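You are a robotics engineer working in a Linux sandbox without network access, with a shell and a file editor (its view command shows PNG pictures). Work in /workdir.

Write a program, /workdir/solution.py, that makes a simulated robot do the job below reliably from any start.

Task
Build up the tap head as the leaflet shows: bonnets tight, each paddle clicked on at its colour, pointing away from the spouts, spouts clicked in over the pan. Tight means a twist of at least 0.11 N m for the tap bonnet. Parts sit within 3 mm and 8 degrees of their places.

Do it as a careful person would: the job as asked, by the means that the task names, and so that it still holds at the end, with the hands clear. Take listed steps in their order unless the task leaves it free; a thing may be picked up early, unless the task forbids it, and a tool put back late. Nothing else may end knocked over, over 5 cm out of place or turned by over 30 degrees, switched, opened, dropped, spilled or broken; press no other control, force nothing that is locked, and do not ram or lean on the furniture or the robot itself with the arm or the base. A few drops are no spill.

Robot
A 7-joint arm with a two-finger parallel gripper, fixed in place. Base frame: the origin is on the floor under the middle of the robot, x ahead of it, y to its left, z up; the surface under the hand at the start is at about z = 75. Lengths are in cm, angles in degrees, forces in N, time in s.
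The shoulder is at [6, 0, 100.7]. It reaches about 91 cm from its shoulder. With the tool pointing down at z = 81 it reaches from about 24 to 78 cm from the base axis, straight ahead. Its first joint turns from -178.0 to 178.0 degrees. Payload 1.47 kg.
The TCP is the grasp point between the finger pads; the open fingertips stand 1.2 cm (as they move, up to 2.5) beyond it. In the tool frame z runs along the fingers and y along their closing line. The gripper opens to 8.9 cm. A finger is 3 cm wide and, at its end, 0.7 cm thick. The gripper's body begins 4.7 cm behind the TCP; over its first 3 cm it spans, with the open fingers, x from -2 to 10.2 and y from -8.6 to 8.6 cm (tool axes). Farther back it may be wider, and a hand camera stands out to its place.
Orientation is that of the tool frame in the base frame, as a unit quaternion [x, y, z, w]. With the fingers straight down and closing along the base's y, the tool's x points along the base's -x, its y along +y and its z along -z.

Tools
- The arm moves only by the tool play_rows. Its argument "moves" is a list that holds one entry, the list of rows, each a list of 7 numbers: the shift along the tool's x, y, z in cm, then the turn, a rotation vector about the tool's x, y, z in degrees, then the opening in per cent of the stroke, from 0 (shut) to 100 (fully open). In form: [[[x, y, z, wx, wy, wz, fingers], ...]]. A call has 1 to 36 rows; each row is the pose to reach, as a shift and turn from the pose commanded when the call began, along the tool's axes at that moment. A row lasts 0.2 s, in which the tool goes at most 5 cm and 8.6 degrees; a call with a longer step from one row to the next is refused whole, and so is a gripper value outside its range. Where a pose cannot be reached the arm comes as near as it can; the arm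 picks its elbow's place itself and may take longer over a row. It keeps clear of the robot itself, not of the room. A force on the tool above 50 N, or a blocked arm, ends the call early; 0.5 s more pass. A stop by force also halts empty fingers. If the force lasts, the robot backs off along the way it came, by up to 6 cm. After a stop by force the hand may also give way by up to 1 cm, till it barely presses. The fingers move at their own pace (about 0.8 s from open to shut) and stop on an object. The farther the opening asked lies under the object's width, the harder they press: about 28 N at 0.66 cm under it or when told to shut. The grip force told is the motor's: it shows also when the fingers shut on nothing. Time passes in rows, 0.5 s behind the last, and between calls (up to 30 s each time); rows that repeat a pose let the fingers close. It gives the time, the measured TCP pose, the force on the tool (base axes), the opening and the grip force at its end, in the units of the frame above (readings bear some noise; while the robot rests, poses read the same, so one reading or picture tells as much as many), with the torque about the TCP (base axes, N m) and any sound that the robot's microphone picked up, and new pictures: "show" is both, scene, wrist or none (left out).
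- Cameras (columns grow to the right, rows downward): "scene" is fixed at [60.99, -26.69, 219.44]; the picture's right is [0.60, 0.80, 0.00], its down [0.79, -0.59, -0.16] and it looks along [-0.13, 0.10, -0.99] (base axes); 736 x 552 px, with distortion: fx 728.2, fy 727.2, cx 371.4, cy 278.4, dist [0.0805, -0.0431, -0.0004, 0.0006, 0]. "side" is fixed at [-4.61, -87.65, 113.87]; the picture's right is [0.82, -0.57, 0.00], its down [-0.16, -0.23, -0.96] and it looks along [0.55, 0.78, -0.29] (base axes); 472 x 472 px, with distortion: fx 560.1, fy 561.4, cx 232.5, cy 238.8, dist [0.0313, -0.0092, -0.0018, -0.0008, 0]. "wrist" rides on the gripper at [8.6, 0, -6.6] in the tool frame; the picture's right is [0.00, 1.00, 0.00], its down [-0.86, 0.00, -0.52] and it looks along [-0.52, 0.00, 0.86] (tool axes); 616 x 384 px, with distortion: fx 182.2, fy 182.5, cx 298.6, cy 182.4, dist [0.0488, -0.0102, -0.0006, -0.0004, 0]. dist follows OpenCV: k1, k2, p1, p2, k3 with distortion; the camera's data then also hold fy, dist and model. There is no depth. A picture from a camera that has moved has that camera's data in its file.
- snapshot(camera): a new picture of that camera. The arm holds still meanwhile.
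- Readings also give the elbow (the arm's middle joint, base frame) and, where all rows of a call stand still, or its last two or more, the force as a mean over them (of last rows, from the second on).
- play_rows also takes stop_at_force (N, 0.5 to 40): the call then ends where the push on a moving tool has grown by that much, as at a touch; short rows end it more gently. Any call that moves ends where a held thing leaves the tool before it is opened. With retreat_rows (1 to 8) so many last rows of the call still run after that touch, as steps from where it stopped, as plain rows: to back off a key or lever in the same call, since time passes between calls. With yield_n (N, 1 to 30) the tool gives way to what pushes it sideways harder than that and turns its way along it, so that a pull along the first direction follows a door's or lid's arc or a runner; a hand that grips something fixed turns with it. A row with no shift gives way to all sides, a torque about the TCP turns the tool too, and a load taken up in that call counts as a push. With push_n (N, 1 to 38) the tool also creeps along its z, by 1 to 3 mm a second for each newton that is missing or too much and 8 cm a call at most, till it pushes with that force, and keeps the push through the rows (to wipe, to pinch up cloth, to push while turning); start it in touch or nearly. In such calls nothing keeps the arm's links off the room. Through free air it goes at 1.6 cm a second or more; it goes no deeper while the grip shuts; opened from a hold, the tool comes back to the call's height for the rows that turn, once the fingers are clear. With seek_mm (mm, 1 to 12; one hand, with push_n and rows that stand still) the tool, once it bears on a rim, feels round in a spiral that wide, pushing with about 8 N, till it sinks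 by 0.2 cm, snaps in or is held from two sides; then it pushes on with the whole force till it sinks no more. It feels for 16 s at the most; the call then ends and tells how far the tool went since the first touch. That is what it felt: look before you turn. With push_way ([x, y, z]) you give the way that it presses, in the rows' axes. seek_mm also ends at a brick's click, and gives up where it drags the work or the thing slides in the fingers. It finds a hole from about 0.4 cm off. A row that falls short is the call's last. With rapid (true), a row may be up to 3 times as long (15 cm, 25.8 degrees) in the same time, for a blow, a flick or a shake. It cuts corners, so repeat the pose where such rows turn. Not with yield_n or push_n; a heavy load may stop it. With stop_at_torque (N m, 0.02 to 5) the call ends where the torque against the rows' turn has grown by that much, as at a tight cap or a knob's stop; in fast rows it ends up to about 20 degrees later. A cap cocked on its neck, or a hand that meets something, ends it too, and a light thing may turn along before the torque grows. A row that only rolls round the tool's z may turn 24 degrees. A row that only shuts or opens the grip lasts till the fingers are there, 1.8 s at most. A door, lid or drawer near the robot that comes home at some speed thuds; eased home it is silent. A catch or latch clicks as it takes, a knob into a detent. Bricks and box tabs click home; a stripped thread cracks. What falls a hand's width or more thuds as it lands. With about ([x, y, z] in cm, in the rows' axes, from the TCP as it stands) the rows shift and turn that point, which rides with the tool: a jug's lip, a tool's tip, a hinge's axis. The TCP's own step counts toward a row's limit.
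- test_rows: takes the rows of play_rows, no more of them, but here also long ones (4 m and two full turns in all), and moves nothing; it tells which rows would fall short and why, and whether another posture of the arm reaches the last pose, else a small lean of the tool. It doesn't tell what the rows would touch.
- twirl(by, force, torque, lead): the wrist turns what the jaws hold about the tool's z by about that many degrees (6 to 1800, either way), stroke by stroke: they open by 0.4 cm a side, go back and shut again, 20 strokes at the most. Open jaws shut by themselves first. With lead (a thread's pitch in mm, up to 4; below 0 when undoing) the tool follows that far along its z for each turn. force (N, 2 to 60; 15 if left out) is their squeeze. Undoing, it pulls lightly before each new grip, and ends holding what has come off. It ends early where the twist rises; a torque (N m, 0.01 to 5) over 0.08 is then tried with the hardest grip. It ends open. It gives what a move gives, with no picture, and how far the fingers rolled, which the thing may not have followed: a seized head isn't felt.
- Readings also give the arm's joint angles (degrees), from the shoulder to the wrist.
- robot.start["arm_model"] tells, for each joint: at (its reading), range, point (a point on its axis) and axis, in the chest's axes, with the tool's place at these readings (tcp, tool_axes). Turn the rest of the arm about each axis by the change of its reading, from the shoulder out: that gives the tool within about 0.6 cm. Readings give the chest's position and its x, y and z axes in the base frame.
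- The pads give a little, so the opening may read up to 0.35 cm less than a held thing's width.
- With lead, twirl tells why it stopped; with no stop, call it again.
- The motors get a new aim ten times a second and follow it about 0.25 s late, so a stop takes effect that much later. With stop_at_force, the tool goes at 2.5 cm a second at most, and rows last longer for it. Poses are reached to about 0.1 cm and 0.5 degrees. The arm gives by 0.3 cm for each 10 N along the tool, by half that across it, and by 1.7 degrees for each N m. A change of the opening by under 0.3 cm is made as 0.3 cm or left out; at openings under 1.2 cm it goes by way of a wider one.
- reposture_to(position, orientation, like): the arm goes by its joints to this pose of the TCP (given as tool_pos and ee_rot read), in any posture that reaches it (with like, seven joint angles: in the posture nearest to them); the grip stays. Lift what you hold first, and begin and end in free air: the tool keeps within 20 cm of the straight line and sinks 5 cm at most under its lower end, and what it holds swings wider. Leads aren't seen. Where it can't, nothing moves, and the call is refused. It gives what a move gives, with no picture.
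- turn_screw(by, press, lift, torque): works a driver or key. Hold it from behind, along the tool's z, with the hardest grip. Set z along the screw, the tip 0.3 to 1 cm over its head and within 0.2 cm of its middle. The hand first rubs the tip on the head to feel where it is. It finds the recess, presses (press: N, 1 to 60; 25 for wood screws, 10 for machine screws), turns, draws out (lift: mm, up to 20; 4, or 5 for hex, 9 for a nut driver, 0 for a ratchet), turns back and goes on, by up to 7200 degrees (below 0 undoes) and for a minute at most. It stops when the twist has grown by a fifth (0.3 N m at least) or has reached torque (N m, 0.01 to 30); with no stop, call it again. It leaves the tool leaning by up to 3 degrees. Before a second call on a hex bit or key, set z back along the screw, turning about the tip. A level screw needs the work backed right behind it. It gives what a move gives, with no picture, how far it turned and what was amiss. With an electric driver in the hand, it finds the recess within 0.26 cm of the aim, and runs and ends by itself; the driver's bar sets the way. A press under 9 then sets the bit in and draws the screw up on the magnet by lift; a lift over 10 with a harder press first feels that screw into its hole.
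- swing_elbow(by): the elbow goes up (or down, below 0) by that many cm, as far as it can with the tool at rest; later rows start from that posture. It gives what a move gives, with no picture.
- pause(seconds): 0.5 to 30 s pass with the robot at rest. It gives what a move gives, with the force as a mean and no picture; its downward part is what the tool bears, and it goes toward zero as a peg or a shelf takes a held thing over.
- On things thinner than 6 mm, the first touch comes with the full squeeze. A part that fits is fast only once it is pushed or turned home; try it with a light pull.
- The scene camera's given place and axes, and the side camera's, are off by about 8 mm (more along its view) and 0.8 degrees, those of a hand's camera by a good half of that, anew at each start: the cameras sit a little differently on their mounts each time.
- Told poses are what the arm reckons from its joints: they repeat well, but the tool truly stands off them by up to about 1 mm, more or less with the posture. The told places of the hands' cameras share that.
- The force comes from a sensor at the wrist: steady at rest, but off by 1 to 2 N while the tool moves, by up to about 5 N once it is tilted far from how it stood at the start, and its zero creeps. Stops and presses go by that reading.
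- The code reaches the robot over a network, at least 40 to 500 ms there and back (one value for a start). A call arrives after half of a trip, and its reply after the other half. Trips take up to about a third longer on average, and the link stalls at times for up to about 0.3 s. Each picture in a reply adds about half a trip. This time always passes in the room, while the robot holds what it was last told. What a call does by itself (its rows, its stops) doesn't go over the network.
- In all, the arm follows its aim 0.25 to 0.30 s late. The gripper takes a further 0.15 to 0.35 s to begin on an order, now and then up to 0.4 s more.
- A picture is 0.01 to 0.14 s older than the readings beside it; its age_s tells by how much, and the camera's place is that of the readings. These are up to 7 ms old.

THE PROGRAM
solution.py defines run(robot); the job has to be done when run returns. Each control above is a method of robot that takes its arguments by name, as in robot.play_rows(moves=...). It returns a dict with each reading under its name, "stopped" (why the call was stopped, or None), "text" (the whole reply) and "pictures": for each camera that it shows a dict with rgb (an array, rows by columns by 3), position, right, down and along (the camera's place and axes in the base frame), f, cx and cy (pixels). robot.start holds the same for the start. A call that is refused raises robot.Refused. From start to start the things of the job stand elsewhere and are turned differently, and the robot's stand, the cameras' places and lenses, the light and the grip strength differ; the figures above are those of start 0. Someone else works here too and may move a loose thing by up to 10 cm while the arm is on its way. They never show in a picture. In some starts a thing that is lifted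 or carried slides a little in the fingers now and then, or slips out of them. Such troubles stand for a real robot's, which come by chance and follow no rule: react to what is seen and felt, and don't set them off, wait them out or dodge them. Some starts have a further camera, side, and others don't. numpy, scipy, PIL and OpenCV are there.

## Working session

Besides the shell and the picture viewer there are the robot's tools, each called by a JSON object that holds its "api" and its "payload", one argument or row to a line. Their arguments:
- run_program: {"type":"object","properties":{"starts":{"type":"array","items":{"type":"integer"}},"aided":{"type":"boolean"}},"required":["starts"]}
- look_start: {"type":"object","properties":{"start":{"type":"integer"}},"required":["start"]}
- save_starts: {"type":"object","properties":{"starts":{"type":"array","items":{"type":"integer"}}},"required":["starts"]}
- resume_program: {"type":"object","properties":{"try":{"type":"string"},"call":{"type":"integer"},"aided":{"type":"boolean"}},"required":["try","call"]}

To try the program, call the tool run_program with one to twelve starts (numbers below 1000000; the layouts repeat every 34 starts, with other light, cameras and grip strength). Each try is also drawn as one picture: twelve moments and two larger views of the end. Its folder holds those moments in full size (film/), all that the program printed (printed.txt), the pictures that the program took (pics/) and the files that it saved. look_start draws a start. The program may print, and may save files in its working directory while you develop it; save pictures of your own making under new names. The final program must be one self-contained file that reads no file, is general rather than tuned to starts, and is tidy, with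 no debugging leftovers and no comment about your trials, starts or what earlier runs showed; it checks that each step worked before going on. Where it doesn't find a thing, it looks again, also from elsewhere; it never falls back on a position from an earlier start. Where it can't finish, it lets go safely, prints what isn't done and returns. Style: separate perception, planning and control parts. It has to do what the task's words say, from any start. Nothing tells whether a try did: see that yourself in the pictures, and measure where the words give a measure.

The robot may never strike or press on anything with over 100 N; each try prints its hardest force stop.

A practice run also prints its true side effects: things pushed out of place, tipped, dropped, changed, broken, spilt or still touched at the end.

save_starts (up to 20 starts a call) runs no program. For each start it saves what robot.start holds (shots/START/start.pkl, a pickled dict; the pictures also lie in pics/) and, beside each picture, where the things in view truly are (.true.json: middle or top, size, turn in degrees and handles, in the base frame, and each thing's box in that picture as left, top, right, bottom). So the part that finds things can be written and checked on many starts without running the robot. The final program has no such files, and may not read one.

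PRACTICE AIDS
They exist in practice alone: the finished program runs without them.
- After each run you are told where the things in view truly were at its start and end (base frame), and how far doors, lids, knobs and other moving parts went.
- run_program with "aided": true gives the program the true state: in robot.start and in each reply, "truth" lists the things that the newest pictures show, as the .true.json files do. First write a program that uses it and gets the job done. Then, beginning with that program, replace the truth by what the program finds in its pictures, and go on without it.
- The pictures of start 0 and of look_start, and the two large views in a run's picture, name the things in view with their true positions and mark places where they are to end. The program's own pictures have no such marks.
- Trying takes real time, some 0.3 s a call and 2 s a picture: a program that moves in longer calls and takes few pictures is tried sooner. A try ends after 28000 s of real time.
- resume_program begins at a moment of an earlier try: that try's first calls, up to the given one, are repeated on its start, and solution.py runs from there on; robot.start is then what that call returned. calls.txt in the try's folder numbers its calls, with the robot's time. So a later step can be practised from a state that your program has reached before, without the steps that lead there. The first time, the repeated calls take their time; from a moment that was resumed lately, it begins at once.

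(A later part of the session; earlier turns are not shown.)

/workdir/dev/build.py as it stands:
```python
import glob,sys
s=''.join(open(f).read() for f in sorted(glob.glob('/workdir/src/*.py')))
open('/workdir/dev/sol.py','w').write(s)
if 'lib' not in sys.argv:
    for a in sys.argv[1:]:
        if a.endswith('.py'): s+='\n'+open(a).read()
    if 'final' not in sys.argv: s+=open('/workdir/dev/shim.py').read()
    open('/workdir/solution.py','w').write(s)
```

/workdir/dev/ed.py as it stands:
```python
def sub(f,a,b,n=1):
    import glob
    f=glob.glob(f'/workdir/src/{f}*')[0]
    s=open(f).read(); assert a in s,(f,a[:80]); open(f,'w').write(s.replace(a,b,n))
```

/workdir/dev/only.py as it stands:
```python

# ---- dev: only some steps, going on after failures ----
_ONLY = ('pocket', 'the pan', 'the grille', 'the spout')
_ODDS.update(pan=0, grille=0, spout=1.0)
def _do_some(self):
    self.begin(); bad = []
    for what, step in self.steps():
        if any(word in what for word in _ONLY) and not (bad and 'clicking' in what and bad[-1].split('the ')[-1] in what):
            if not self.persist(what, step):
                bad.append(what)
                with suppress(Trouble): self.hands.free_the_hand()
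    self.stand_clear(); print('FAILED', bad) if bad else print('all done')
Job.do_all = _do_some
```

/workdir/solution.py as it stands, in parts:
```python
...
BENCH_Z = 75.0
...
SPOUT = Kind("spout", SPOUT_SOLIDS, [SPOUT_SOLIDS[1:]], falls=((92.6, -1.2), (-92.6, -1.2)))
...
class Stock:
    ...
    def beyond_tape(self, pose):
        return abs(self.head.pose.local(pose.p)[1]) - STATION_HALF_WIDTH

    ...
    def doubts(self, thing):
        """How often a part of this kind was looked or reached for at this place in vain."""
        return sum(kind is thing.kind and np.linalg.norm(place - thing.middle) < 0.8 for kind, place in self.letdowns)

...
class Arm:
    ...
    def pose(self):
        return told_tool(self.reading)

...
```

```bash
cd /workdir && cat src/30_bench.py | sed -n 1,200p; cat src/33_stray.py src/35_check.py
```

```text
# =============================================================================
# Perception: what lies on the bench
# =============================================================================

def disc(width):
    return cv2.getStructuringElement(cv2.MORPH_ELLIPSE, (width, width))


def stamp(shape, outlines, grow=0):
    image = np.zeros(shape, np.uint8)
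    for points in outlines:
        cv2.fillConvexPoly(image, cv2.convexHull(np.round(points * 16).astype(np.int32)), 1, shift=4)
    return cv2.dilate(image, disc(2 * grow + 1))


def blobs(mask):
    """The (column, row) cells of each connected patch of a mask."""
    count, labels = cv2.connectedComponents(mask.astype(np.uint8))
    cells = np.argwhere(labels)
    return [cells[labels[tuple(cells.T)] == k, ::-1] for k in range(1, count)]


def steepness(view, points):
    rays = view.camera.p - points
    return rays[..., 2] / np.linalg.norm(rays, axis=-1)


def best_views(views, points, count=4):
    """The views that show some points best: whole, near and from above."""
    def worth(view):
        middle = points.mean(0)
        shown = (view.sample(view.map("open"), points) > 0.99).mean()
        return shown ** 2 * max(steepness(view, middle) - 0.45, 0) / np.linalg.norm(view.camera.p - middle)

    return [view for view in sorted(views, key=worth, reverse=True)[:count] if worth(view) > 0]


class Grid:
    """Square cells over the station, laid out along the head's axes."""
    STEP = 0.2
    HALF = np.array([36.0, 62.0])
    SHAPE = tuple(2 * round(half / 0.2) + 1 for half in HALF)

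    def __init__(self, head):
        self.frame = head.spot(-5, 0, 0)

    def cells(self, points):
        """(column, row) of some points."""
        return ((self.frame.local(points)[..., :2] + self.HALF) / self.STEP)[..., ::-1]

    def place(self, cell, yaw=0.0):
        return self.frame @ Pose.flat(*(np.asarray(cell)[::-1] * self.STEP - self.HALF), 0.0, yaw)

    def cover(self, solids, grow=0.0):
        return stamp(self.SHAPE, [self.cells(solid) for solid in solids], round(grow / self.STEP)) > 0


class Ground(Grid):
    """The footprints of all things: the cells where no good view sees wood. What is explained gets erased."""

    def __init__(self, views, head):
        super().__init__(head)
        self.views = views
        points = plane_grid(self.frame.raised(0.8), *self.HALF, self.STEP)
        worth = np.array([view.sample(view.map("open"), points) * steepness(view, points) for view in views], np.float32)
        order = np.argsort(-worth, 0)[:4]
        self.usable = np.take_along_axis(worth, order, 0) > 0.5
        self.shares = [np.nonzero((order == k) & self.usable) for k in range(len(views))]
        self.pixels = [view.project(points[share[1:]]).astype(np.float32) for view, share in zip(views, self.shares)]
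        self.hidden = ~self.usable

        self.solid, self.dark = (self.layers(name, 1.0).min(0) for name in ("solid", "dark"))
        self.shine = np.nan_to_num(np.sort(self.layers("shine", np.nan), 0)[1])
        self.colour = colour_masks(self.layers("tint", [0.0, 0.0])[0])
        floor = (self.solid > 0.5).mean(1) > 0.9
        self.bench = np.convolve(floor, np.ones(7), "same")[:, None] == 0
        self.solid *= self.bench * ~tape_cells(self.colour["yellow"] & (self.solid > 0.3))

    def layers(self, name, unseen):
        """A pixel map as each cell's best views show it."""
        layers = np.full(self.usable.shape + np.shape(unseen), unseen, np.float32)
        for view, share, pixels in zip(self.views, self.shares, self.pixels):
            layers[share] = lookup(PIXEL_MAPS[name](view), pixels)
        return layers

    def erase(self, solids):
        for view, share, pixels in zip(self.views, self.shares, self.pixels):
            self.hidden[share] |= lookup(view.paint(solids, 2), pixels) > 0
        self.solid[self.hidden.all(0) & self.usable[0] | self.cover(solids, 0.3)] = 0.0

    def heights(self):
        """How high the things not yet explained may be: low in front, and as steep as a leaflet at the back.

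        Off the bench there is a token height, so that nothing gets set down there.
        """
        footprints = cv2.morphologyEx(((self.solid > 0.5) & self.usable[0]).astype(np.uint8), cv2.MORPH_OPEN, disc(9))
        back = np.arange(self.SHAPE[0]) * self.STEP - self.HALF[0] - 7.0
        return np.where(self.bench, footprints * np.clip(1.75 * back, 5.0, 27.0)[:, None], 0.25).astype(np.float32)

    def matches(self, kind, evidence):
        """The poses at which a long thing's footprint stands out, the best first."""
        evidence = cv2.morphologyEx(evidence, cv2.MORPH_CLOSE, disc(5))[::2, ::2]
        scores = []
        for yaw in range(0, 180, 3):
            inside = stamp((73, 73), [(kind.solids[0] @ about_z(yaw).T)[:, 1::-1] * 0.95 / (2 * self.STEP) + 36])
            band = cv2.dilate(inside, disc(7)) - cv2.dilate(inside, disc(3))
            scores.append(cv2.filter2D(evidence, -1, inside / inside.sum() - band / band.sum()))
        best = np.max(scores, 0) * (np.abs(np.arange(evidence.shape[1]) * 2 * self.STEP - self.HALF[1]) < STATION_HALF_WIDTH - 4)
        while best.max() > 0.45:
            column, row = cv2.minMaxLoc(best)[3]
            yield self.place((2 * column, 2 * row), 3 * np.argmax([score[row, column] for score in scores]))
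            cv2.circle(best, (column, row), 8, 0.0, -1)

    def patches(self, colour, smallest, largest):
        """The middle of each footprint of a colour and an area, turned along its length."""
        mask = cv2.morphologyEx(self.solid * self.colour[colour], cv2.MORPH_CLOSE, disc(5))
        found = []
        for cells in blobs(cv2.blur(mask, (3, 3)) > 0.35):
            if smallest < len(cells) * self.STEP ** 2 < largest:
                along = np.linalg.svd(cells - cells.mean(0), full_matrices=False)[2][0]
                found.append(self.place(cells.mean(0), heading(along[::-1])))
        return found

    def glints(self, barred):
        """(strength, place) of small spots that shine like chrome, outside of some barred cells."""
        lines = np.maximum(*(cv2.morphologyEx(self.shine, cv2.MORPH_OPEN, np.ones(shape, np.uint8))
                             for shape in ((1, 17), (17, 1))))
        spots = cv2.GaussianBlur(self.shine - lines, (0, 0), 2.2)
        peaks = (spots == cv2.dilate(spots, disc(13))) & (spots > 0.03) & self.bench & ~barred
        return [(float(spots[row, column]), self.place((column, row))) for row, column in np.argwhere(peaks)]


def tape_cells(yellow):
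    """The cells of long yellow lines, but for those on which something yellow lies."""
    yellow = yellow.astype(np.uint8)
    runs = cv2.blur(cv2.dilate(yellow, np.ones((1, 3), np.uint8)).astype(np.float32), (1, 61)) > 0.8
    lines = cv2.dilate(runs.astype(np.uint8), np.ones((81, 3), np.uint8))
    beside = cv2.morphologyEx(yellow * (1 - lines), cv2.MORPH_OPEN, np.ones((3, 2), np.uint8))
    return (yellow * lines * (1 - cv2.dilate(beside, np.ones((1, 21), np.uint8)))) > 0


def colour_masks(tint):
    u, v = np.moveaxis(tint, -1, 0)
    return {"red": v > 1.5, "orange": (v > 0.25) & (v <= 1.5), "yellow": (u > 1.2) & (v < -0.1),
            "blue": u < -0.9, "grey": (u > -0.9) & (u < 1.2) & (np.abs(v) <= 0.25)}


def settle(kind, guesses, views, shift=0.5, spin=8.0):
    """The thing at the best of some guessed poses, after fitting."""
    best = Thing(kind, guesses[0])
    for guess in guesses:
        thing = Thing(kind, guess)
        seen = best_views(views, np.vstack(thing.solids)[::3])
        if seen:
            thing.pose, thing.support = fit_outline(kind, guess, seen, on_bench(kind, thing.upright, shift, spin))
            best = max(best, thing, key=lambda t: t.support)
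    return best


def hole_shows(pose, views):
    """How surely, from 0 to 1, some views show a dark hole in the middle of a paddle hub's face at a pose."""
    depths = [0.0]
    centres = plane_grid(pose, 0.3, 0.3, 0.1).reshape(-1, 1, 3)
    for view in views:
        facing = unit(view.camera.p - pose.p) @ pose.R[:, 2]
        if facing > 0.3 and (view.sample(view.map("open"), pose.at(ring(1.1, 0))) > 0.99).all():
            hole, rim = (view.sample(view.map("light"), centres + ring(r, 0, 12) @ pose.R.T) for r in (0.14, 0.68))
            depths.append((1 - hole.mean(1) / (np.sort(rim, 1)[:, 1] + 1)).max())
    return float(ramp(np.max(depths), 0.15, 0.4))


def hub_clue(thing, views):
    """What speaks for a paddle's pose besides its outline: the hole in its hub is on the underside."""
    if thing.kind is not PADDLE:
        return 0.0
    under, top = thing.pose @ Pose(np.zeros(3), turn([180, 0, 0])), thing.pose @ Pose.flat(0, 0, 1.85)
    return 0.2 * (hole_shows(under, views) - hole_shows(top, views)) + 0.05 * thing.upright


def find_paddle(spot, views):
    """The paddle, lying in any way, whose footprint has its middle and its length at a spot."""
    near, turned = best_views(views, spot.p[None]), [spot, spot @ Pose.flat(0, 0, 0, 180)]
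    return max((settle(PADDLE, [PADDLE.laid(rest, place) for place in turned], views, 0.8, 15.0)
                for rest in range(len(PADDLE.rests))), key=lambda paddle: paddle.support + hub_clue(paddle, near))


def find_plunger(spot, views):
    """The plunger, standing or lying, whose cup is at a spot."""
    lying = [spot @ Pose.flat(0, 0, 0, yaw) @ PLUNGER.rests[1].shifted([0, 0.5, 0]) for yaw in range(0, 360, 20)]
    return settle(PLUNGER, [spot] + lying, views, 0.5, 12.0)


def find_leaflet(ground):
    """The leaflet, in slices: it leans back at 60 degrees from its front edge."""
    solid = cv2.morphologyEx((ground.solid > 0.5).astype(np.uint8), cv2.MORPH_CLOSE, disc(7))
    solid = cv2.morphologyEx(solid, cv2.MORPH_OPEN, np.ones((33, 33), np.uint8))
    columns = np.abs(np.arange(Grid.SHAPE[1]) * Grid.STEP - Grid.HALF[1]) < STATION_HALF_WIDTH - 2
    cells = max(blobs(solid * columns * (np.arange(Grid.SHAPE[0]) > Grid.SHAPE[0] // 2)[:, None]), key=len, default=[])

# =============================================================================
# Perception: a part that has been dropped, by what it changes in pictures that are taken again
# =============================================================================

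UNSURE = 0.25                                    # what a pixel counts for where a change would not show


def change_map(old, new, level, explained):
    """From 0 to 1, how much each pixel differs between two pictures from one place, but for some solids."""
    rows, columns = new.rgb.shape[:2]
    pixels = np.stack(np.meshgrid(np.linspace(0, columns - 1, columns // 4), np.linspace(0, rows - 1, rows // 4)), -1)
    moves = old.project(new.on_level(pixels, level)).reshape(pixels.shape) - pixels
    pixels = np.stack(np.meshgrid(np.arange(columns), np.arange(rows)), -1) + cv2.resize(moves, (columns, rows))
    before, after = (np.log(cv2.GaussianBlur(rgb, (0, 0), 0.8) + 0.15 * new.map("level"))
                     for rgb in (lookup(old.rgb, pixels), new.rgb))
    shade = cv2.medianBlur(np.clip(128 + 100 * (after - before), 0, 255).astype(np.uint8), 61)
    after = after - (shade.astype(np.float32) - 128) / 100
    near = np.ones((3, 3), np.uint8)
    outside = np.maximum(after - cv2.dilate(before, near), cv2.erode(before, near) - after).max(-1)
    change = cv2.morphologyEx(ramp(outside, 0.05, 0.2), cv2.MORPH_CLOSE, disc(5))
    shown = (new.map("open") * lookup(old.map("open"), pixels) > 0.99) & (new.paint(explained, 2) == 0)
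    return np.where(shown, change, UNSURE).astype(np.float32)


def likely_poses(kind, views, changes, around, spread, things):
    """(cover, pose), the best first, in which a part near some place would cover what has changed in all views."""
    def cover(points, blur):
        return np.mean([view.sample(cv2.GaussianBlur(change, (0, 0), blur), points, UNSURE)
                        for view, change in zip(views, changes)], 0)

    def scores(middles, turns, blur):
        points = middles[:, None] + np.einsum("nij,kj->nki", turns.as_matrix(), body)
        gaps = points[..., 2] - lookup(floors, (points - places[0, 0])[..., 1::-1] / 0.4, BENCH_Z)
        sunk, afloat = np.clip(-gaps - 0.2, 0, 1), np.clip(gaps.min(1) - 0.5, 0, 2)
        return (cover(points, blur) - sunk).mean(1) - 0.15 * sunk.max(1) - 0.05 * afloat

    rng = np.random.default_rng(0)
    body = skin(kind.solids, 0.4)
    middle = body.mean(0)
    body = rng.choice(body - middle, 60)
    places = plane_grid(Pose.flat(*around), 2.5 * spread + 4, 2.5 * spread + 4, 0.4)
    places[..., 2] = floors = floor_height(places, things).astype(np.float32)
    cells = np.vstack([places.reshape(-1, 3) + height * UP for height in (0.5, 1.3, 2.1, 3.0, 4.0)])
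    odds = cover(cells, 1.5) ** 8 * np.exp(-np.linalg.norm((cells - around)[:, :2], axis=1) / spread) + 1e-12
    tilts = Rotation.from_rotvec(rng.normal(0, 2.0 if kind.falls else 0.15, (12000, 3)))
    turns = tilts * Rotation.from_rotvec(rng.uniform(0, 2 * np.pi, (len(tilts), 1)) * UP)
    middles = rng.choice(cells, len(turns), p=odds / odds.sum()) - turns.apply(rng.choice(body, len(turns)))
    best = np.argsort(-scores(middles, turns, 4.0))[:120]
    spin = 1 / np.linalg.norm(body, axis=1).max()
    for size in np.geomspace(1.0, 0.08, 14):
        best = np.repeat(best, 30)
        steps = rng.normal(0, size, (2, len(best), 3)) * (np.arange(len(best)) % 30 > 0)[:, None]
        middles, turns = middles[best] + 0.5 * steps[0], Rotation.from_rotvec(spin * steps[1]) * turns[best]
        worth = scores(middles, turns, 1 + 3 * size)
        best = worth.reshape(-1, 30).argmax(1) + np.arange(0, len(worth), 30)
    return [(float(worth[k]), Pose(middles[k] - turns[k].apply(middle), turns[k].as_matrix()))
            for k in sorted(best, key=lambda k: -worth[k])]


def lodged(thing, things):
    """A part lowered and tilted till it rests on what is under it. What stands much higher is rather beside it."""
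    own, pose = skin(thing.kind.solids, 0.9), thing.pose
    for most in (0.3, 0.2, 0.05):
        points = pose.at(own)
        middle = points.mean(0)
        rises = floor_height(points, things, {other.kind for other in things}, 0.2) - points[:, 2]
        rises = np.where(rises > 1.3, BENCH_Z - points[:, 2], rises)
        levers = np.c_[np.ones(len(own)), np.cross(points - middle, UP)[:, :2]]
        rise, *tilt = linprog([1, 0, 0], -levers, -rises, bounds=[(None, None)] + [(-most, most)] * 2).x
        spin = turn(np.degrees([*tilt, 0]))
        pose = Pose(middle + rise * UP + spin @ (pose.p - middle), spin @ pose.R)
    return pose


def fit_stray(thing, views, things, shift):
    """A part that may lie in any way, fitted to some views. A pose in which it would rest gets the benefit of the doubt."""
    kind, others = thing.kind, [other for other in things if other is not thing]
    free, resting = replace(thing), replace(thing)
    free.pose, free.support = fit_outline(kind, thing.pose, views, in_space(thing, shift), 3)
    if kind in (PAN, GRILLE):
        free.pose, _ = fit_outline(kind, free.pose, views, [(3.0 * free.pose.R[:, 1], np.zeros(3))])
        free.pose, free.support = fit_outline(kind, free.pose, views, in_space(free, shift), 3)
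    resting.pose = free.pose
    for size in (1.0, 0.3):
        resting.pose = lodged(resting, others)
        resting.pose, resting.support = fit_outline(kind, resting.pose, views, on_bench(kind, False, 0.5 * size, 8 * size))
    free.support *= 0.9
    best = max(free, resting, key=lambda stray: stray.support)
    if kind.round:
        best.pose = best.pose @ Pose.flat(0, 0, 0, heading(best.pose.R[2]) - 90)
    return best


def find_dropped(part, views, changes, things):
    """A part that fell from where it was last known to be, as it most likely lies now."""
    def worth(thing):
        points = skin(thing.solids, 0.5)
        cover = np.mean([view.sample(change, points, UNSURE) for view, change in zip(views, changes)])
        return thing.support + 0.5 * cover + hub_clue(thing, views)

    points = skin(part.solids, 1.0)
    guesses = [part.pose.raised((floor_height(points, things) - points[:, 2]).max())]
    marks = np.vstack(part.kind.solids)[::3] * ([0, 0, 1] if part.kind.round else 1)
    for cover, pose in likely_poses(part.kind, views, changes, part.middle, 14 if part.searches else 9, things):
        if cover > 0.45 and all(np.abs(pose.at(marks) - other.at(marks)).max() > 0.7 for other in guesses):
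            guesses.append(pose)
    return max((fit_stray(replace(part, pose=pose, witnesses=views), views, things, 0.5) for pose in guesses[:12]), key=worth)

# =============================================================================
# Perception: whether a part is at its place on the head
# =============================================================================

def rim(half_x, half_y, z):
    """Points along the four sides of a rectangle, as many on each."""
    along = np.linspace(-0.8, 0.8, 12)
    return np.array([point for t in along for side in (-1, 1)
                     for point in ([side * half_x, t * half_y, z], [t * half_x, side * half_y, z])])


SLOTS = [(side, k * 1.16) for side in (-1, 1) for k in range(-9, 10) if k]
SHADING = {                                      # points that are lighter than their partners when seen from above
    PAN: (rim(2.62, 11.82, 2.0), rim(2.42, 11.6, 2.0)),
    GRILLE: (np.array([[side * x, y + dy, 1.8] for side, y in SLOTS for x, dy in ((2.0, 0), (1.6, 0.45), (1.6, -0.45))]),
             np.array([[side * x, y + dy, 1.8] for side, y in SLOTS for x, dy in ((1.7, 0), (1.6, 0.13), (1.6, -0.13))])),
}


def match_shading(thing, view, reach):
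    """The pan or the grille at the pose, within some reach, at which its shading shows best."""
    light = np.log(view.map("light") + 0.1 * view.map("level"))

    def score(pose):
        lighter, darker = (view.sample(light, pose.at(points)) for points in SHADING[thing.kind])
        return float(np.tanh((lighter - darker) / 0.3).mean())

    pose = thing.pose
    for size in (reach, reach / 4):
        steps = np.linspace(-size, size, 7)
        pose = max((pose @ Pose.flat(x, y, 0, 3 * yaw) for x, y, yaw in product(steps, steps, steps[::3])), key=score)
    return replace(thing, pose=pose, support=score(pose))


def stem_stands(plunger, view):
    """Whether a view from above shows the light tip of a plunger's stem over the middle of its valve."""
    light = cv2.GaussianBlur(view.map("light"), (0, 0), 1.0) / view.map("level")
    tips = plane_grid(plunger.pose.raised(4.6), 0.3, 0.3, 0.05).reshape(-1, 1, 3)
    tip, around = (view.sample(light, tips + ring(radius, 0, 12)) for radius in (0.12, 0.42))
    return (tip.mean(1) - np.median(around, 1)).max() > 0.72


def plunger_under(spring):
    return Thing(PLUNGER, spring.pose.raised(PLUNGER_Z - SPRING_Z))


def fitted_part(part, view):
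    """The part as a view from above shows it at or close by its place, or None."""
    def light(radius):
        return np.median(view.sample(view.map("light"), part.pose.at(ring(radius, 0.3))))

    if part.kind in (PLUNGER, SPRING):
        plunger = part if part.kind is PLUNGER else plunger_under(part)
        cup = plunger.pose.at(np.vstack([ring(radius, 1.0) for radius in (0.5, 0.6, 0.7)]))
        cup_shows = (view.sample(view.map("tint"), cup)[:, 1] > 0.25).mean() > 0.52
        return part if stem_stands(plunger, view) and cup_shows == (part.kind is PLUNGER) else None
    if part.kind is BONNET:
        return part if light(0.78) > 0.75 * light(1.05) else None
    if part.kind in SHADING:
        seen = match_shading(part, view, 0.55)
    else:
        seen = replace(part)
        seen.pose, seen.support = fit_outline(part.kind, part.pose, [view], [(np.zeros(3), 20 * UP)])
    print("  fitted", part.name, round(seen.support, 2), part.pose.local(seen.pose.p).round(2), round(wrap(seen.pose.yaw - part.pose.yaw), 1))  # DEV
    near = np.abs(part.pose.local(seen.pose.p)).max() < 0.53
    return seen if near and seen.support > {PAN: 0.72, GRILLE: 0.4, PADDLE: 0.5, SPOUT: 0.27}[part.kind] else None
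```

```bash
cd /workdir && cp -r src dev/src_ctx10 && cat > /tmp/e.py <<'EOF'
from ed import sub
sub('30','''        A dropped part comes first, those beyond the tape rather belong to others, and a rack tips least if its
        middle spout is the last to go.
        """
        balances = thing.kind is SPOUT and any(np.linalg.norm(rack.pose.p - thing.pose.p) < 2 for rack in self.racks)
        return (thing.support + 0.8 * bool(thing.witnesses) - 0.3 * (not thing.upright) - 0.25 * balances
                - 0.5 * self.doubts(thing) - 0.06 * max(self.beyond_tape(thing.pose) + 2, 0))
''','''        A dropped part comes first, but a spout that lies on the bench waits till the rack has room to stand it up in.
        Things beyond the tape rather belong to others, and a rack tips least if its middle spout is the last to go.
        """
        waits = thing.kind is SPOUT and thing.top < BENCH_Z + 2
        balances = thing.kind is SPOUT and any(np.linalg.norm(rack.pose.p - thing.pose.p) < 2 for rack in self.racks)
        return (thing.support + 0.8 * bool(thing.witnesses) - 1.2 * waits - 0.3 * (not thing.upright) - 0.25 * balances
                - 0.5 * self.doubts(thing) - 0.06 * max(self.beyond_tape(thing.pose) + 2, 0))
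''')
EOF
dev/py /tmp/e.py && python dev/build.py && python -c "import ast;ast.parse(open('solution.py').read())"; cat dev/shim.py
```

```text
# ---- development recorder (not part of the final program) ----
import pickle as _pickle, time as _time, traceback as _tb, sys as _sys
class _Recorder:
    def __init__(self, robot):
        self._r = robot; self.start = robot.start; self.Refused = robot.Refused
        self.log = [("start", {}, self._pack(robot.start), "")]
    def _pack(self, r):
        r = dict(r)
        r["pictures"] = {c: {**p, "rgb": cv2.imencode(".png", np.asarray(p["rgb"]))[1]} for c, p in (r.get("pictures") or {}).items()}
        return r
    def __getattr__(self, name):
        def call(**kw):
            r = getattr(self._r, name)(**kw)
            where = ">".join(f.name for f in _tb.extract_stack()[:-1] if f.filename.endswith("solution.py"))
            self.log.append((name, kw, self._pack(r), where))
            return r
        return call
_run = run
def run(robot):
    rec = _Recorder(robot); t = _time.time()
    import builtins, io
    lines = []; real = builtins.print
    def quiet(*a, **k):
        s = io.StringIO(); real(*a, file=s, **k); lines.append(f"[{len(rec.log)-1}] " + s.getvalue())
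    builtins.print = quiet
    try:
        _run(rec)
    except SystemExit:
        pass
    finally:
        builtins.print = real
        _pickle.dump(rec.log, open("log.pkl", "wb")); open("out.txt", "w").write("".join(lines))
        print("real", round(_time.time() - t), "cpu", round(_time.process_time()), "|", lines[-1][:200] if lines else "")
def DEV_dump(hands, part, views, changes, found):
    th = lambda t: t and (t.kind.name, t.pose.p, t.pose.R, t.colour, t.support)
    rec = hands.arm.robot; n = len(rec.log) - 1; rig = hands.arm.rig
    snaps = [i for i, e in enumerate(rec.log) if e[0] == 'snapshot'][-len(views):] if views else []
    olds = [(o.told.p, o.told.R, np.asarray(o.picture)) for o in hands.retaken[-4:]]
    _pickle.dump(dict(part=th(part), snaps=snaps, changes=[(255 * c).astype(np.uint8) for c in changes], found=th(found), olds=olds,
                      things=[th(t) for t in hands.stock.things], rig=[rig.error.p, rig.error.R, rig.mount.p, rig.mount.R, rig.wood, rig.white]), open(f'trace_{n:04d}.pkl', 'wb'))
    T = [t for i in snaps for t in rec.log[i][2].get('truth') or [] if part.kind.name in t['name'] and part.colour in t['name']]
    t = min(T, key=lambda t: np.linalg.norm(t['centre'] - (found or part).middle), default=None)
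    print('  traced', part.name, part.middle.round(), '->', found and (found.middle.round(1), round(float(np.degrees(np.arccos(min(1, found.pose.R[2, 2]))))), round(found.support, 2)), 'true', t and (t['centre'], t['tilt']))
```

{"api": "run_program", "payload": {
  "starts": [200,201,202,203,204,205,206,207],
  "aided": true
}}

```text
start 200: the program ran to its end; ended at 1265 s after 475 calls; force stops 0; side effects: none; picture: runs/030_start200/film.png
truly, at the start (base frame, cm): drip pan middle [41.3, 18.7, 76.0], turned -99.0 degrees; drip grille middle [41.8, -28.8, 76.6], turned 93.0 degrees; tap plunger middle [74.8, 4.1, 77.3], turned -138.0 degrees; tap spring middle [74.1, 9.5, 75.7], turned 20.0 degrees; tap plunger middle [48.6, 12.8, 77.3], turned -166.0 degrees; tap spring middle [49.2, -3.0, 75.7], turned 97.0 degrees; tap plunger middle [68.0, 32.6, 77.3], turned 47.0 degrees; tap spring middle [38.3, 40.3, 75.7], turned -143.0 degrees; tap bonnet middle [43.3, 37.9, 75.9], turned 147.0 degrees; red tap paddle middle [50.3, -31.2, 76.0], turned -34.0 degrees; spout middle [55.3, -17.8, 79.3], turned 13.0 degrees; tap bonnet middle [50.1, 46.6, 75.9], turned 169.0 degrees; yellow tap paddle middle [59.2, -26.1, 76.0], turned -99.0 degrees; spout middle [61.2, -16.5, 79.3], turned 13.0 degrees; tap bonnet middle [64.3, 38.7, 75.9], turned 21.0 degrees; blue tap paddle middle [72.1, -32.4, 76.0], turned 45.0 degrees
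truly, at the end (base frame, cm): drip pan middle [55.3, 6.0, 76.6], turned -90.0 degrees; drip grille middle [55.2, 5.9, 77.6], turned 90.0 degrees; tap plunger middle [65.5, 14.5, 81.9], turned 170.0 degrees; tap spring middle [65.5, 14.6, 81.5], turned 155.0 degrees; tap plunger middle [65.5, -2.5, 81.9], turned 166.0 degrees; tap spring middle [65.5, -2.6, 81.6], turned 87.0 degrees; tap plunger middle [65.5, 6.1, 81.9], turned 16.0 degrees; tap spring middle [65.5, 6.0, 81.5], turned -140.0 degrees; tap bonnet middle [65.5, 6.0, 81.9], turned 114.0 degrees; red tap paddle middle [67.3, 14.5, 83.8], turned -90.0 degrees; spout middle [58.6, 14.5, 81.6], turned -89.0 degrees; tap bonnet middle [65.5, 14.5, 81.9], turned 102.0 degrees; yellow tap paddle middle [67.3, 6.0, 83.8], turned -90.0 degrees; spout middle [58.7, -2.5, 81.6], turned -90.0 degrees; tap bonnet middle [65.5, -2.5, 81.9], turned -13.0 degrees; blue tap paddle middle [67.4, -2.4, 83.8], turned -89.0 degrees
real 527 cpu 28 | [475] The tap head is built up.

start 201: the program ran to its end; ended at 1263 s after 472 calls; force stops 0; side effects: none; picture: runs/030_start201/film.png
truly, at the start (base frame, cm): drip pan middle [27.2, 24.5, 76.0], turned -90.0 degrees; drip grille middle [25.5, -2.3, 76.6], turned -97.0 degrees; tap plunger middle [39.6, 44.0, 77.3], turned 88.0 degrees; tap spring middle [21.1, 28.4, 75.7], turned 108.0 degrees; tap plunger middle [58.1, 29.6, 77.3], turned 175.0 degrees; tap spring middle [55.4, 19.7, 75.7], turned 51.0 degrees; tap plunger middle [36.9, 27.8, 77.3], turned 56.0 degrees; tap spring middle [33.3, 22.2, 75.7], turned -118.0 degrees; tap bonnet middle [33.1, 43.8, 75.9], turned 178.0 degrees; red tap paddle middle [32.5, -32.5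, 76.0], turned -40.0 degrees; spout middle [35.4, -13.1, 79.3], turned 7.0 degrees; tap bonnet middle [40.9, 51.2, 75.9], turned -179.0 degrees; yellow tap paddle middle [34.7, -22.7, 76.0], turned 110.0 degrees; spout middle [41.3, -12.4, 79.3], turned 7.0 degrees; tap bonnet middle [65.4, 33.3, 75.9], turned -119.0 degrees; blue tap paddle middle [49.9, -27.5, 76.0], turned -72.0 degrees
truly, at the end (base frame, cm): drip pan middle [40.3, 11.0, 76.6], turned -89.0 degrees; drip grille middle [40.2, 11.0, 77.6], turned -90.0 degrees; tap plunger middle [50.5, 2.5, 81.9], turned 39.0 degrees; tap spring middle [50.5, 2.5, 81.5], turned 45.0 degrees; tap plunger middle [50.5, 19.6, 81.9], turned 170.0 degrees; tap plunger middle [50.5, 11.0, 81.9], turned 26.0 degrees; tap spring middle [50.4, 19.6, 81.6], turned -111.0 degrees; tap bonnet middle [50.5, 19.5, 81.9], turned 143.0 degrees; red tap paddle middle [52.3, 19.6, 83.8], turned -88.0 degrees; spout middle [43.6, 19.5, 81.6], turned -89.0 degrees; tap bonnet middle [50.5, 11.0, 81.9], turned 121.0 degrees; yellow tap paddle middle [52.3, 11.0, 83.8], turned -90.0 degrees; spout middle [43.7, 2.5, 81.6], turned -90.0 degrees; tap bonnet middle [50.5, 2.5, 81.9], turned -140.0 degrees; blue tap paddle middle [52.3, 2.5, 83.8], turned -91.0 degrees; spout middle [43.6, 11.0, 81.6], turned -90.0 degrees
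real 514 cpu 28 | [472] The tap head is built up.

start 202: the program ran to its end; ended at 1272 s after 470 calls; force stops 0; side effects: none; picture: runs/030_start202/film.png
truly, at the start (base frame, cm): drip pan middle [42.6, 25.2, 76.0], turned -97.0 degrees; drip grille middle [42.6, -0.8, 76.6], turned -99.0 degrees; tap plunger middle [68.0, 38.5, 77.3], turned -150.0 degrees; tap spring middle [69.6, 30.6, 75.7], turned 71.0 degrees; tap plunger middle [69.0, 54.4, 77.3], turned 10.0 degrees; tap spring middle [69.3, 25.0, 75.7], turned 103.0 degrees; tap plunger middle [63.4, 27.6, 77.3], turned -99.0 degrees; tap spring middle [78.9, 42.7, 75.7], turned -20.0 degrees; tap bonnet middle [50.9, 39.9, 75.9], turned 103.0 degrees; red tap paddle middle [49.9, -23.7, 76.0], turned -172.0 degrees; spout middle [50.9, -9.9, 79.3], turned -30.0 degrees; tap bonnet middle [67.3, 46.8, 75.9], turned 178.0 degrees; yellow tap paddle middle [72.2, -18.0, 76.0], turned 103.0 degrees; spout middle [56.1, -12.9, 79.3], turned -30.0 degrees; tap bonnet middle [62.8, 38.9, 75.9], turned -8.0 degrees; blue tap paddle middle [68.5, -29.9, 76.0], turned -76.0 degrees
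truly, at the end (base frame, cm): drip pan middle [55.3, 11.1, 76.6], turned -90.0 degrees; drip grille middle [55.3, 11.1, 77.6], turned -90.0 degrees; tap plunger middle [65.5, 19.5, 81.9], turned -161.0 degrees; tap spring middle [65.6, 19.5, 81.5], turned -69.0 degrees; tap plunger middle [65.5, 11.0, 81.9], turned 17.0 degrees; tap spring middle [65.5, 2.5, 81.5], turned -84.0 degrees; tap plunger middle [65.5, 2.5, 81.9], turned -165.0 degrees; tap spring middle [65.4, 10.9, 81.5], turned -66.0 degrees; tap bonnet middle [65.5, 11.0, 81.9], turned 72.0 degrees; red tap paddle middle [67.3, 19.6, 83.8], turned -88.0 degrees; spout middle [58.6, 19.5, 81.6], turned -90.0 degrees; tap bonnet middle [65.5, 2.5, 81.9], turned 149.0 degrees; yellow tap paddle middle [67.3, 11.0, 83.8], turned -90.0 degrees; spout middle [58.7, 2.6, 81.6], turned -91.0 degrees; tap bonnet middle [65.5, 19.5, 81.9], turned -22.0 degrees; blue tap paddle middle [67.3, 2.5, 83.8], turned -91.0 degrees
real 506 cpu 31 | [470] The tap head is built up.

start 203: the program ran to its end; ended at 1170 s after 488 calls; force stops 0; side effects: none; picture: runs/030_start203/film.png
truly, at the start (base frame, cm): drip pan middle [33.2, 9.4, 76.0], turned -88.0 degrees; drip grille middle [33.3, -16.7, 76.6], turned -70.0 degrees; tap plunger middle [61.4, 18.6, 77.3], turned -8.0 degrees; tap spring middle [57.0, 24.8, 75.7], turned 159.0 degrees; tap plunger middle [52.9, 28.3, 77.3], turned 41.0 degrees; tap spring middle [57.4, 11.8, 75.7], turned 90.0 degrees; tap plunger middle [41.9, 34.2, 77.3], turned -171.0 degrees; tap spring middle [62.5, 23.6, 75.7], turned -63.0 degrees; tap bonnet middle [40.3, 26.0, 75.9], turned 89.0 degrees; red tap paddle middle [35.3, -34.2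, 76.0], turned 79.0 degrees; spout middle [45.0, -28.7, 79.3], turned 5.0 degrees; tap bonnet middle [46.7, 26.7, 75.9], turned -105.0 degrees; yellow tap paddle middle [51.8, -46.1, 76.0], turned 147.0 degrees; spout middle [50.9, -28.1, 79.3], turned 5.0 degrees; tap bonnet middle [49.8, 36.2, 75.9], turned 96.0 degrees; blue tap paddle middle [65.4, -31.6, 76.0], turned 87.0 degrees
truly, at the end (base frame, cm): drip pan middle [45.4, -3.9, 76.6], turned 90.0 degrees; drip grille middle [45.2, -4.0, 77.6], turned -90.0 degrees; tap plunger middle [55.5, -3.9, 81.9], turned -39.0 degrees; tap spring middle [55.5, -4.0, 81.6], turned 136.0 degrees; tap plunger middle [55.5, 4.6, 81.9], turned 11.0 degrees; tap plunger middle [55.6, -12.5, 81.9], turned 125.0 degrees; tap spring middle [55.5, 4.6, 81.6], turned -82.0 degrees; tap bonnet middle [55.5, -12.5, 81.9], turned 40.0 degrees; red tap paddle middle [57.3, 4.5, 83.8], turned -90.0 degrees; spout middle [48.7, -3.9, 81.6], turned -91.0 degrees; tap bonnet middle [55.5, -4.0, 81.9], turned -135.0 degrees; yellow tap paddle middle [57.4, -4.0, 83.8], turned -91.0 degrees; spout middle [48.7, -12.6, 81.6], turned -88.0 degrees; tap bonnet middle [55.5, 4.5, 81.9], turned 30.0 degrees; blue tap paddle middle [57.4, -12.4, 83.8], turned -88.0 degrees; spout middle [48.7, 4.5, 81.6], turned -89.0 degrees
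real 511 cpu 27 | [488] The tap head is built up.

start 204: the program ran to its end; ended at 1275 s after 494 calls; force stops 0; side effects: none; picture: runs/030_start204/film.png
truly, at the start (base frame, cm): drip pan middle [30.6, 12.1, 76.0], turned -85.0 degrees; drip grille middle [35.6, -28.3, 76.6], turned -120.0 degrees; tap plunger middle [65.9, 25.1, 77.3], turned -10.0 degrees; tap spring middle [62.6, 3.1, 75.7], turned -145.0 degrees; tap plunger middle [61.6, 32.5, 77.3], turned -111.0 degrees; tap spring middle [44.2, 26.0, 75.7], turned 5.0 degrees; tap plunger middle [72.4, 19.0, 77.3], turned -155.0 degrees; tap spring middle [44.4, -13.7, 76.3], turned 55.0 degrees; tap bonnet middle [49.2, 25.0, 75.9], turned -164.0 degrees; red tap paddle middle [43.8, -48.5, 76.0], turned 95.0 degrees; spout middle [48.9, -27.9, 79.3], turned 7.0 degrees; tap bonnet middle [55.0, 29.3, 75.9], turned 49.0 degrees; yellow tap paddle middle [48.4, -37.2, 76.0], turned -102.0 degrees; spout middle [54.8, -27.2, 79.3], turned 7.0 degrees; tap bonnet middle [64.9, 20.1, 75.9], turned -166.0 degrees; blue tap paddle middle [61.5, -37.0, 76.0], turned -120.0 degrees
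truly, at the end (base frame, cm): drip pan middle [45.3, -4.0, 76.6], turned 90.0 degrees; drip grille middle [45.3, -4.0, 77.6], turned -90.0 degrees; tap plunger middle [55.5, 4.5, 81.9], turned -28.0 degrees; tap spring middle [55.5, -12.5, 81.6], turned -150.0 degrees; tap plunger middle [55.6, -12.5, 81.9], turned -151.0 degrees; tap spring middle [55.5, -4.1, 81.6], turned -19.0 degrees; tap plunger middle [55.6, -4.0, 81.9], turned 90.0 degrees; tap spring middle [55.5, 4.5, 81.5], turned 56.0 degrees; tap bonnet middle [55.5, 4.5, 81.9], turned -175.0 degrees; red tap paddle middle [57.3, 4.5, 83.8], turned -91.0 degrees; spout middle [48.7, 4.5, 81.6], turned -90.0 degrees; tap bonnet middle [55.5, -4.0, 81.9], turned 15.0 degrees; yellow tap paddle middle [57.3, -4.0, 83.8], turned -89.0 degrees; spout middle [48.7, -12.5, 81.6], turned -91.0 degrees; tap bonnet middle [55.5, -12.5, 81.9], turned 162.0 degrees; blue tap paddle middle [57.3, -12.5, 83.8], turned -91.0 degrees
real 535 cpu 29 | [494] The tap head is built up.

start 205: the program ran to its end; ended at 1340 s after 479 calls; force stops 0; side effects: none; picture: runs/030_start205/film.png
truly, at the start (base frame, cm): drip pan middle [28.2, 27.1, 76.0], turned -101.0 degrees; drip grille middle [28.5, 0.9, 76.6], turned 89.0 degrees; tap plunger middle [48.2, 41.3, 77.3], turned -121.0 degrees; tap spring middle [59.9, 8.9, 75.7], turned 3.0 degrees; tap plunger middle [55.6, 19.5, 77.3], turned -8.0 degrees; tap spring middle [33.9, 3.8, 75.7], turned 89.0 degrees; tap plunger middle [57.1, 47.7, 77.3], turned -93.0 degrees; tap spring middle [42.4, 41.7, 75.7], turned 154.0 degrees; tap bonnet middle [25.2, 45.7, 75.9], turned 42.0 degrees; red tap paddle middle [35.8, -13.5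, 76.0], turned -73.0 degrees; spout middle [48.5, -12.7, 79.3], turned 22.0 degrees; tap bonnet middle [46.1, 53.2, 75.9], turned -16.0 degrees; yellow tap paddle middle [37.2, -23.5, 76.0], turned -62.0 degrees; spout middle [54.0, -10.4, 79.3], turned 22.0 degrees; tap bonnet middle [58.1, 25.9, 75.9], turned -141.0 degrees; blue tap paddle middle [45.8, -23.7, 76.0], turned 134.0 degrees
truly, at the end (base frame, cm): drip pan middle [40.2, 10.9, 76.6], turned -90.0 degrees; drip grille middle [40.2, 10.9, 77.6], turned 90.0 degrees; tap plunger middle [50.4, 2.5, 81.9], turned -148.0 degrees; tap spring middle [50.5, 19.5, 81.5], turned -61.0 degrees; tap plunger middle [50.6, 11.0, 81.9], turned -3.0 degrees; tap spring middle [50.4, 2.6, 81.6], turned 99.0 degrees; tap plunger middle [50.5, 19.5, 81.9], turned -107.0 degrees; tap spring middle [50.5, 11.1, 81.5], turned 119.0 degrees; tap bonnet middle [50.5, 11.0, 81.9], turned -13.0 degrees; red tap paddle middle [52.3, 19.5, 83.8], turned -92.0 degrees; spout middle [43.6, 11.0, 81.6], turned -90.0 degrees; tap bonnet middle [50.5, 19.5, 81.9], turned -78.0 degrees; yellow tap paddle middle [52.3, 11.0, 83.8], turned -89.0 degrees; spout middle [43.7, 2.6, 81.6], turned -91.0 degrees; tap bonnet middle [50.5, 2.5, 81.9], turned -172.0 degrees; blue tap paddle middle [52.3, 2.5, 83.8], turned -89.0 degrees
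real 544 cpu 27 | [479] The tap head is built up.

start 206: the program ran to its end; ended at 1327 s after 487 calls; force stops 0; side effects: none; picture: runs/030_start206/film.png
truly, at the start (base frame, cm): drip pan middle [30.0, 23.8, 76.0], turned -89.0 degrees; drip grille middle [31.5, -3.2, 76.6], turned 82.0 degrees; tap plunger middle [38.7, 23.1, 77.3], turned 105.0 degrees; tap spring middle [64.9, 54.1, 75.7], turned -39.0 degrees; tap plunger middle [41.4, 40.3, 77.3], turned -88.0 degrees; tap spring middle [50.1, 40.9, 75.7], turned 152.0 degrees; tap plunger middle [62.1, 5.0, 77.3], turned -21.0 degrees; tap spring middle [34.3, 41.4, 75.7], turned -18.0 degrees; tap bonnet middle [38.9, 50.2, 75.9], turned -53.0 degrees; red tap paddle middle [29.8, -27.9, 76.0], turned 147.0 degrees; spout middle [42.2, -15.8, 79.3], turned -12.0 degrees; tap bonnet middle [56.0, 45.3, 75.9], turned -167.0 degrees; yellow tap paddle middle [46.7, -32.8, 76.0], turned 78.0 degrees; spout middle [48.0, -17.0, 79.3], turned -12.0 degrees; tap bonnet middle [64.1, 45.5, 75.9], turned -83.0 degrees; blue tap paddle middle [60.7, -32.6, 76.0], turned -114.0 degrees
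truly, at the end (base frame, cm): drip pan middle [45.2, 11.1, 76.6], turned -90.0 degrees; drip grille middle [45.2, 11.0, 77.6], turned 90.0 degrees; tap plunger middle [55.5, 2.6, 81.9], turned 66.0 degrees; tap spring middle [55.4, 19.6, 81.6], turned -85.0 degrees; tap plunger middle [55.4, 11.0, 81.9], turned -99.0 degrees; tap spring middle [55.5, 2.6, 81.5], turned 101.0 degrees; tap plunger middle [55.4, 19.5, 81.9], turned -57.0 degrees; tap spring middle [55.4, 11.0, 81.6], turned -62.0 degrees; tap bonnet middle [55.5, 19.5, 81.9], turned -78.0 degrees; red tap paddle middle [57.3, 19.4, 83.8], turned -93.0 degrees; spout middle [48.6, 19.4, 81.6], turned -88.0 degrees; tap bonnet middle [55.5, 11.0, 81.9], turned 160.0 degrees; yellow tap paddle middle [57.3, 11.0, 83.8], turned -92.0 degrees; spout middle [48.7, 2.4, 81.6], turned -88.0 degrees; tap bonnet middle [55.5, 2.5, 81.9], turned -122.0 degrees; blue tap paddle middle [57.3, 2.5, 83.8], turned -92.0 degrees
real 574 cpu 28 | [487] The tap head is built up.

start 207: the program ran to its end; ended at 1199 s after 472 calls; force stops 0; side effects: none; picture: runs/030_start207/film.png
truly, at the start (base frame, cm): drip pan middle [31.7, 19.4, 76.0], turned -93.0 degrees; drip grille middle [32.8, -11.6, 76.6], turned 79.0 degrees; tap plunger middle [51.6, 32.2, 77.3], turned -99.0 degrees; tap spring middle [62.6, -2.5, 75.7], turned 51.0 degrees; tap plunger middle [62.0, 27.0, 77.3], turned 58.0 degrees; tap spring middle [47.2, 48.6, 75.7], turned 89.0 degrees; tap plunger middle [62.4, 6.8, 77.3], turned -144.0 degrees; tap spring middle [37.8, 18.8, 75.7], turned 64.0 degrees; tap bonnet middle [42.5, 43.7, 75.9], turned 141.0 degrees; red tap paddle middle [37.6, -28.6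, 76.0], turned 145.0 degrees; spout middle [43.2, -22.4, 79.3], turned 11.0 degrees; tap bonnet middle [49.3, 37.4, 75.9], turned 113.0 degrees; yellow tap paddle middle [43.4, -38.0, 76.0], turned -57.0 degrees; spout middle [49.1, -21.3, 79.3], turned 11.0 degrees; tap bonnet middle [70.1, 40.6, 75.9], turned -4.0 degrees; blue tap paddle middle [69.9, -25.3, 76.0], turned -84.0 degrees
truly, at the end (base frame, cm): drip pan middle [45.4, 6.1, 76.6], turned -90.0 degrees; drip grille middle [45.4, 6.1, 77.6], turned 89.0 degrees; tap plunger middle [55.6, -2.5, 81.9], turned -126.0 degrees; tap spring middle [55.6, 6.1, 81.6], turned 5.0 degrees; tap plunger middle [55.6, 6.0, 81.9], turned 38.0 degrees; tap spring middle [55.6, 14.5, 81.6], turned 24.0 degrees; tap plunger middle [55.6, 14.5, 81.9], turned -162.0 degrees; tap spring middle [55.5, -2.5, 81.6], turned 43.0 degrees; tap bonnet middle [55.5, 14.5, 81.9], turned 111.0 degrees; red tap paddle middle [57.3, 14.5, 83.8], turned -89.0 degrees; spout middle [48.7, 6.1, 81.6], turned -92.0 degrees; tap bonnet middle [55.5, 6.0, 81.9], turned 90.0 degrees; yellow tap paddle middle [57.3, 6.0, 83.8], turned -89.0 degrees; spout middle [48.7, -2.5, 81.6], turned -90.0 degrees; tap bonnet middle [55.5, -2.5, 81.9], turned -55.0 degrees; blue tap paddle middle [57.4, -2.5, 83.8], turned -90.0 degrees
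real 525 cpu 27 | [472] The tap head is built up.
```

```bash
cd /workdir && grep -H -E "While|traced|met " runs/030_start*/out.txt | cut -c1-200; grep -h twirled runs/030_start200/out.txt | cut -c1-200
```

```text
[240]   twirled 1069 the twist at the wrist rose to the torque asked for [ 0.09  0.   -0.35]
[273]   twirled 1070 the twist at the wrist rose to the torque asked for [ 0.05  0.   -0.35]
[306]   twirled 1069 the twist at the wrist rose to the torque asked for [-0.   -0.03 -0.43]
```

View /workdir/runs/030_start204/film.png

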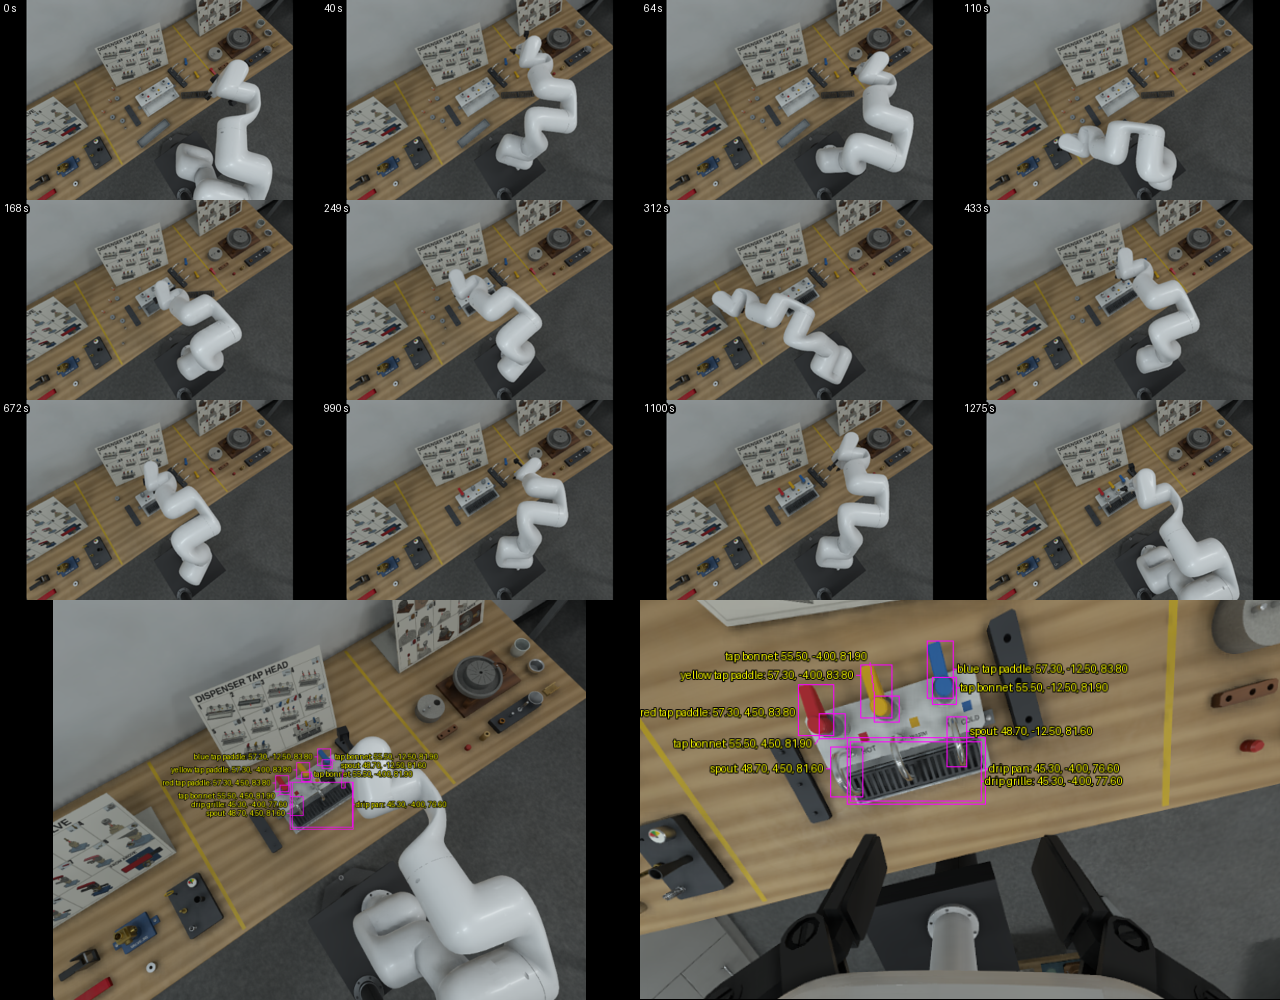

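```bash
cd /workdir; python dev/build.py dev/inject.py dev/only.py
```

```text
(no output)
```

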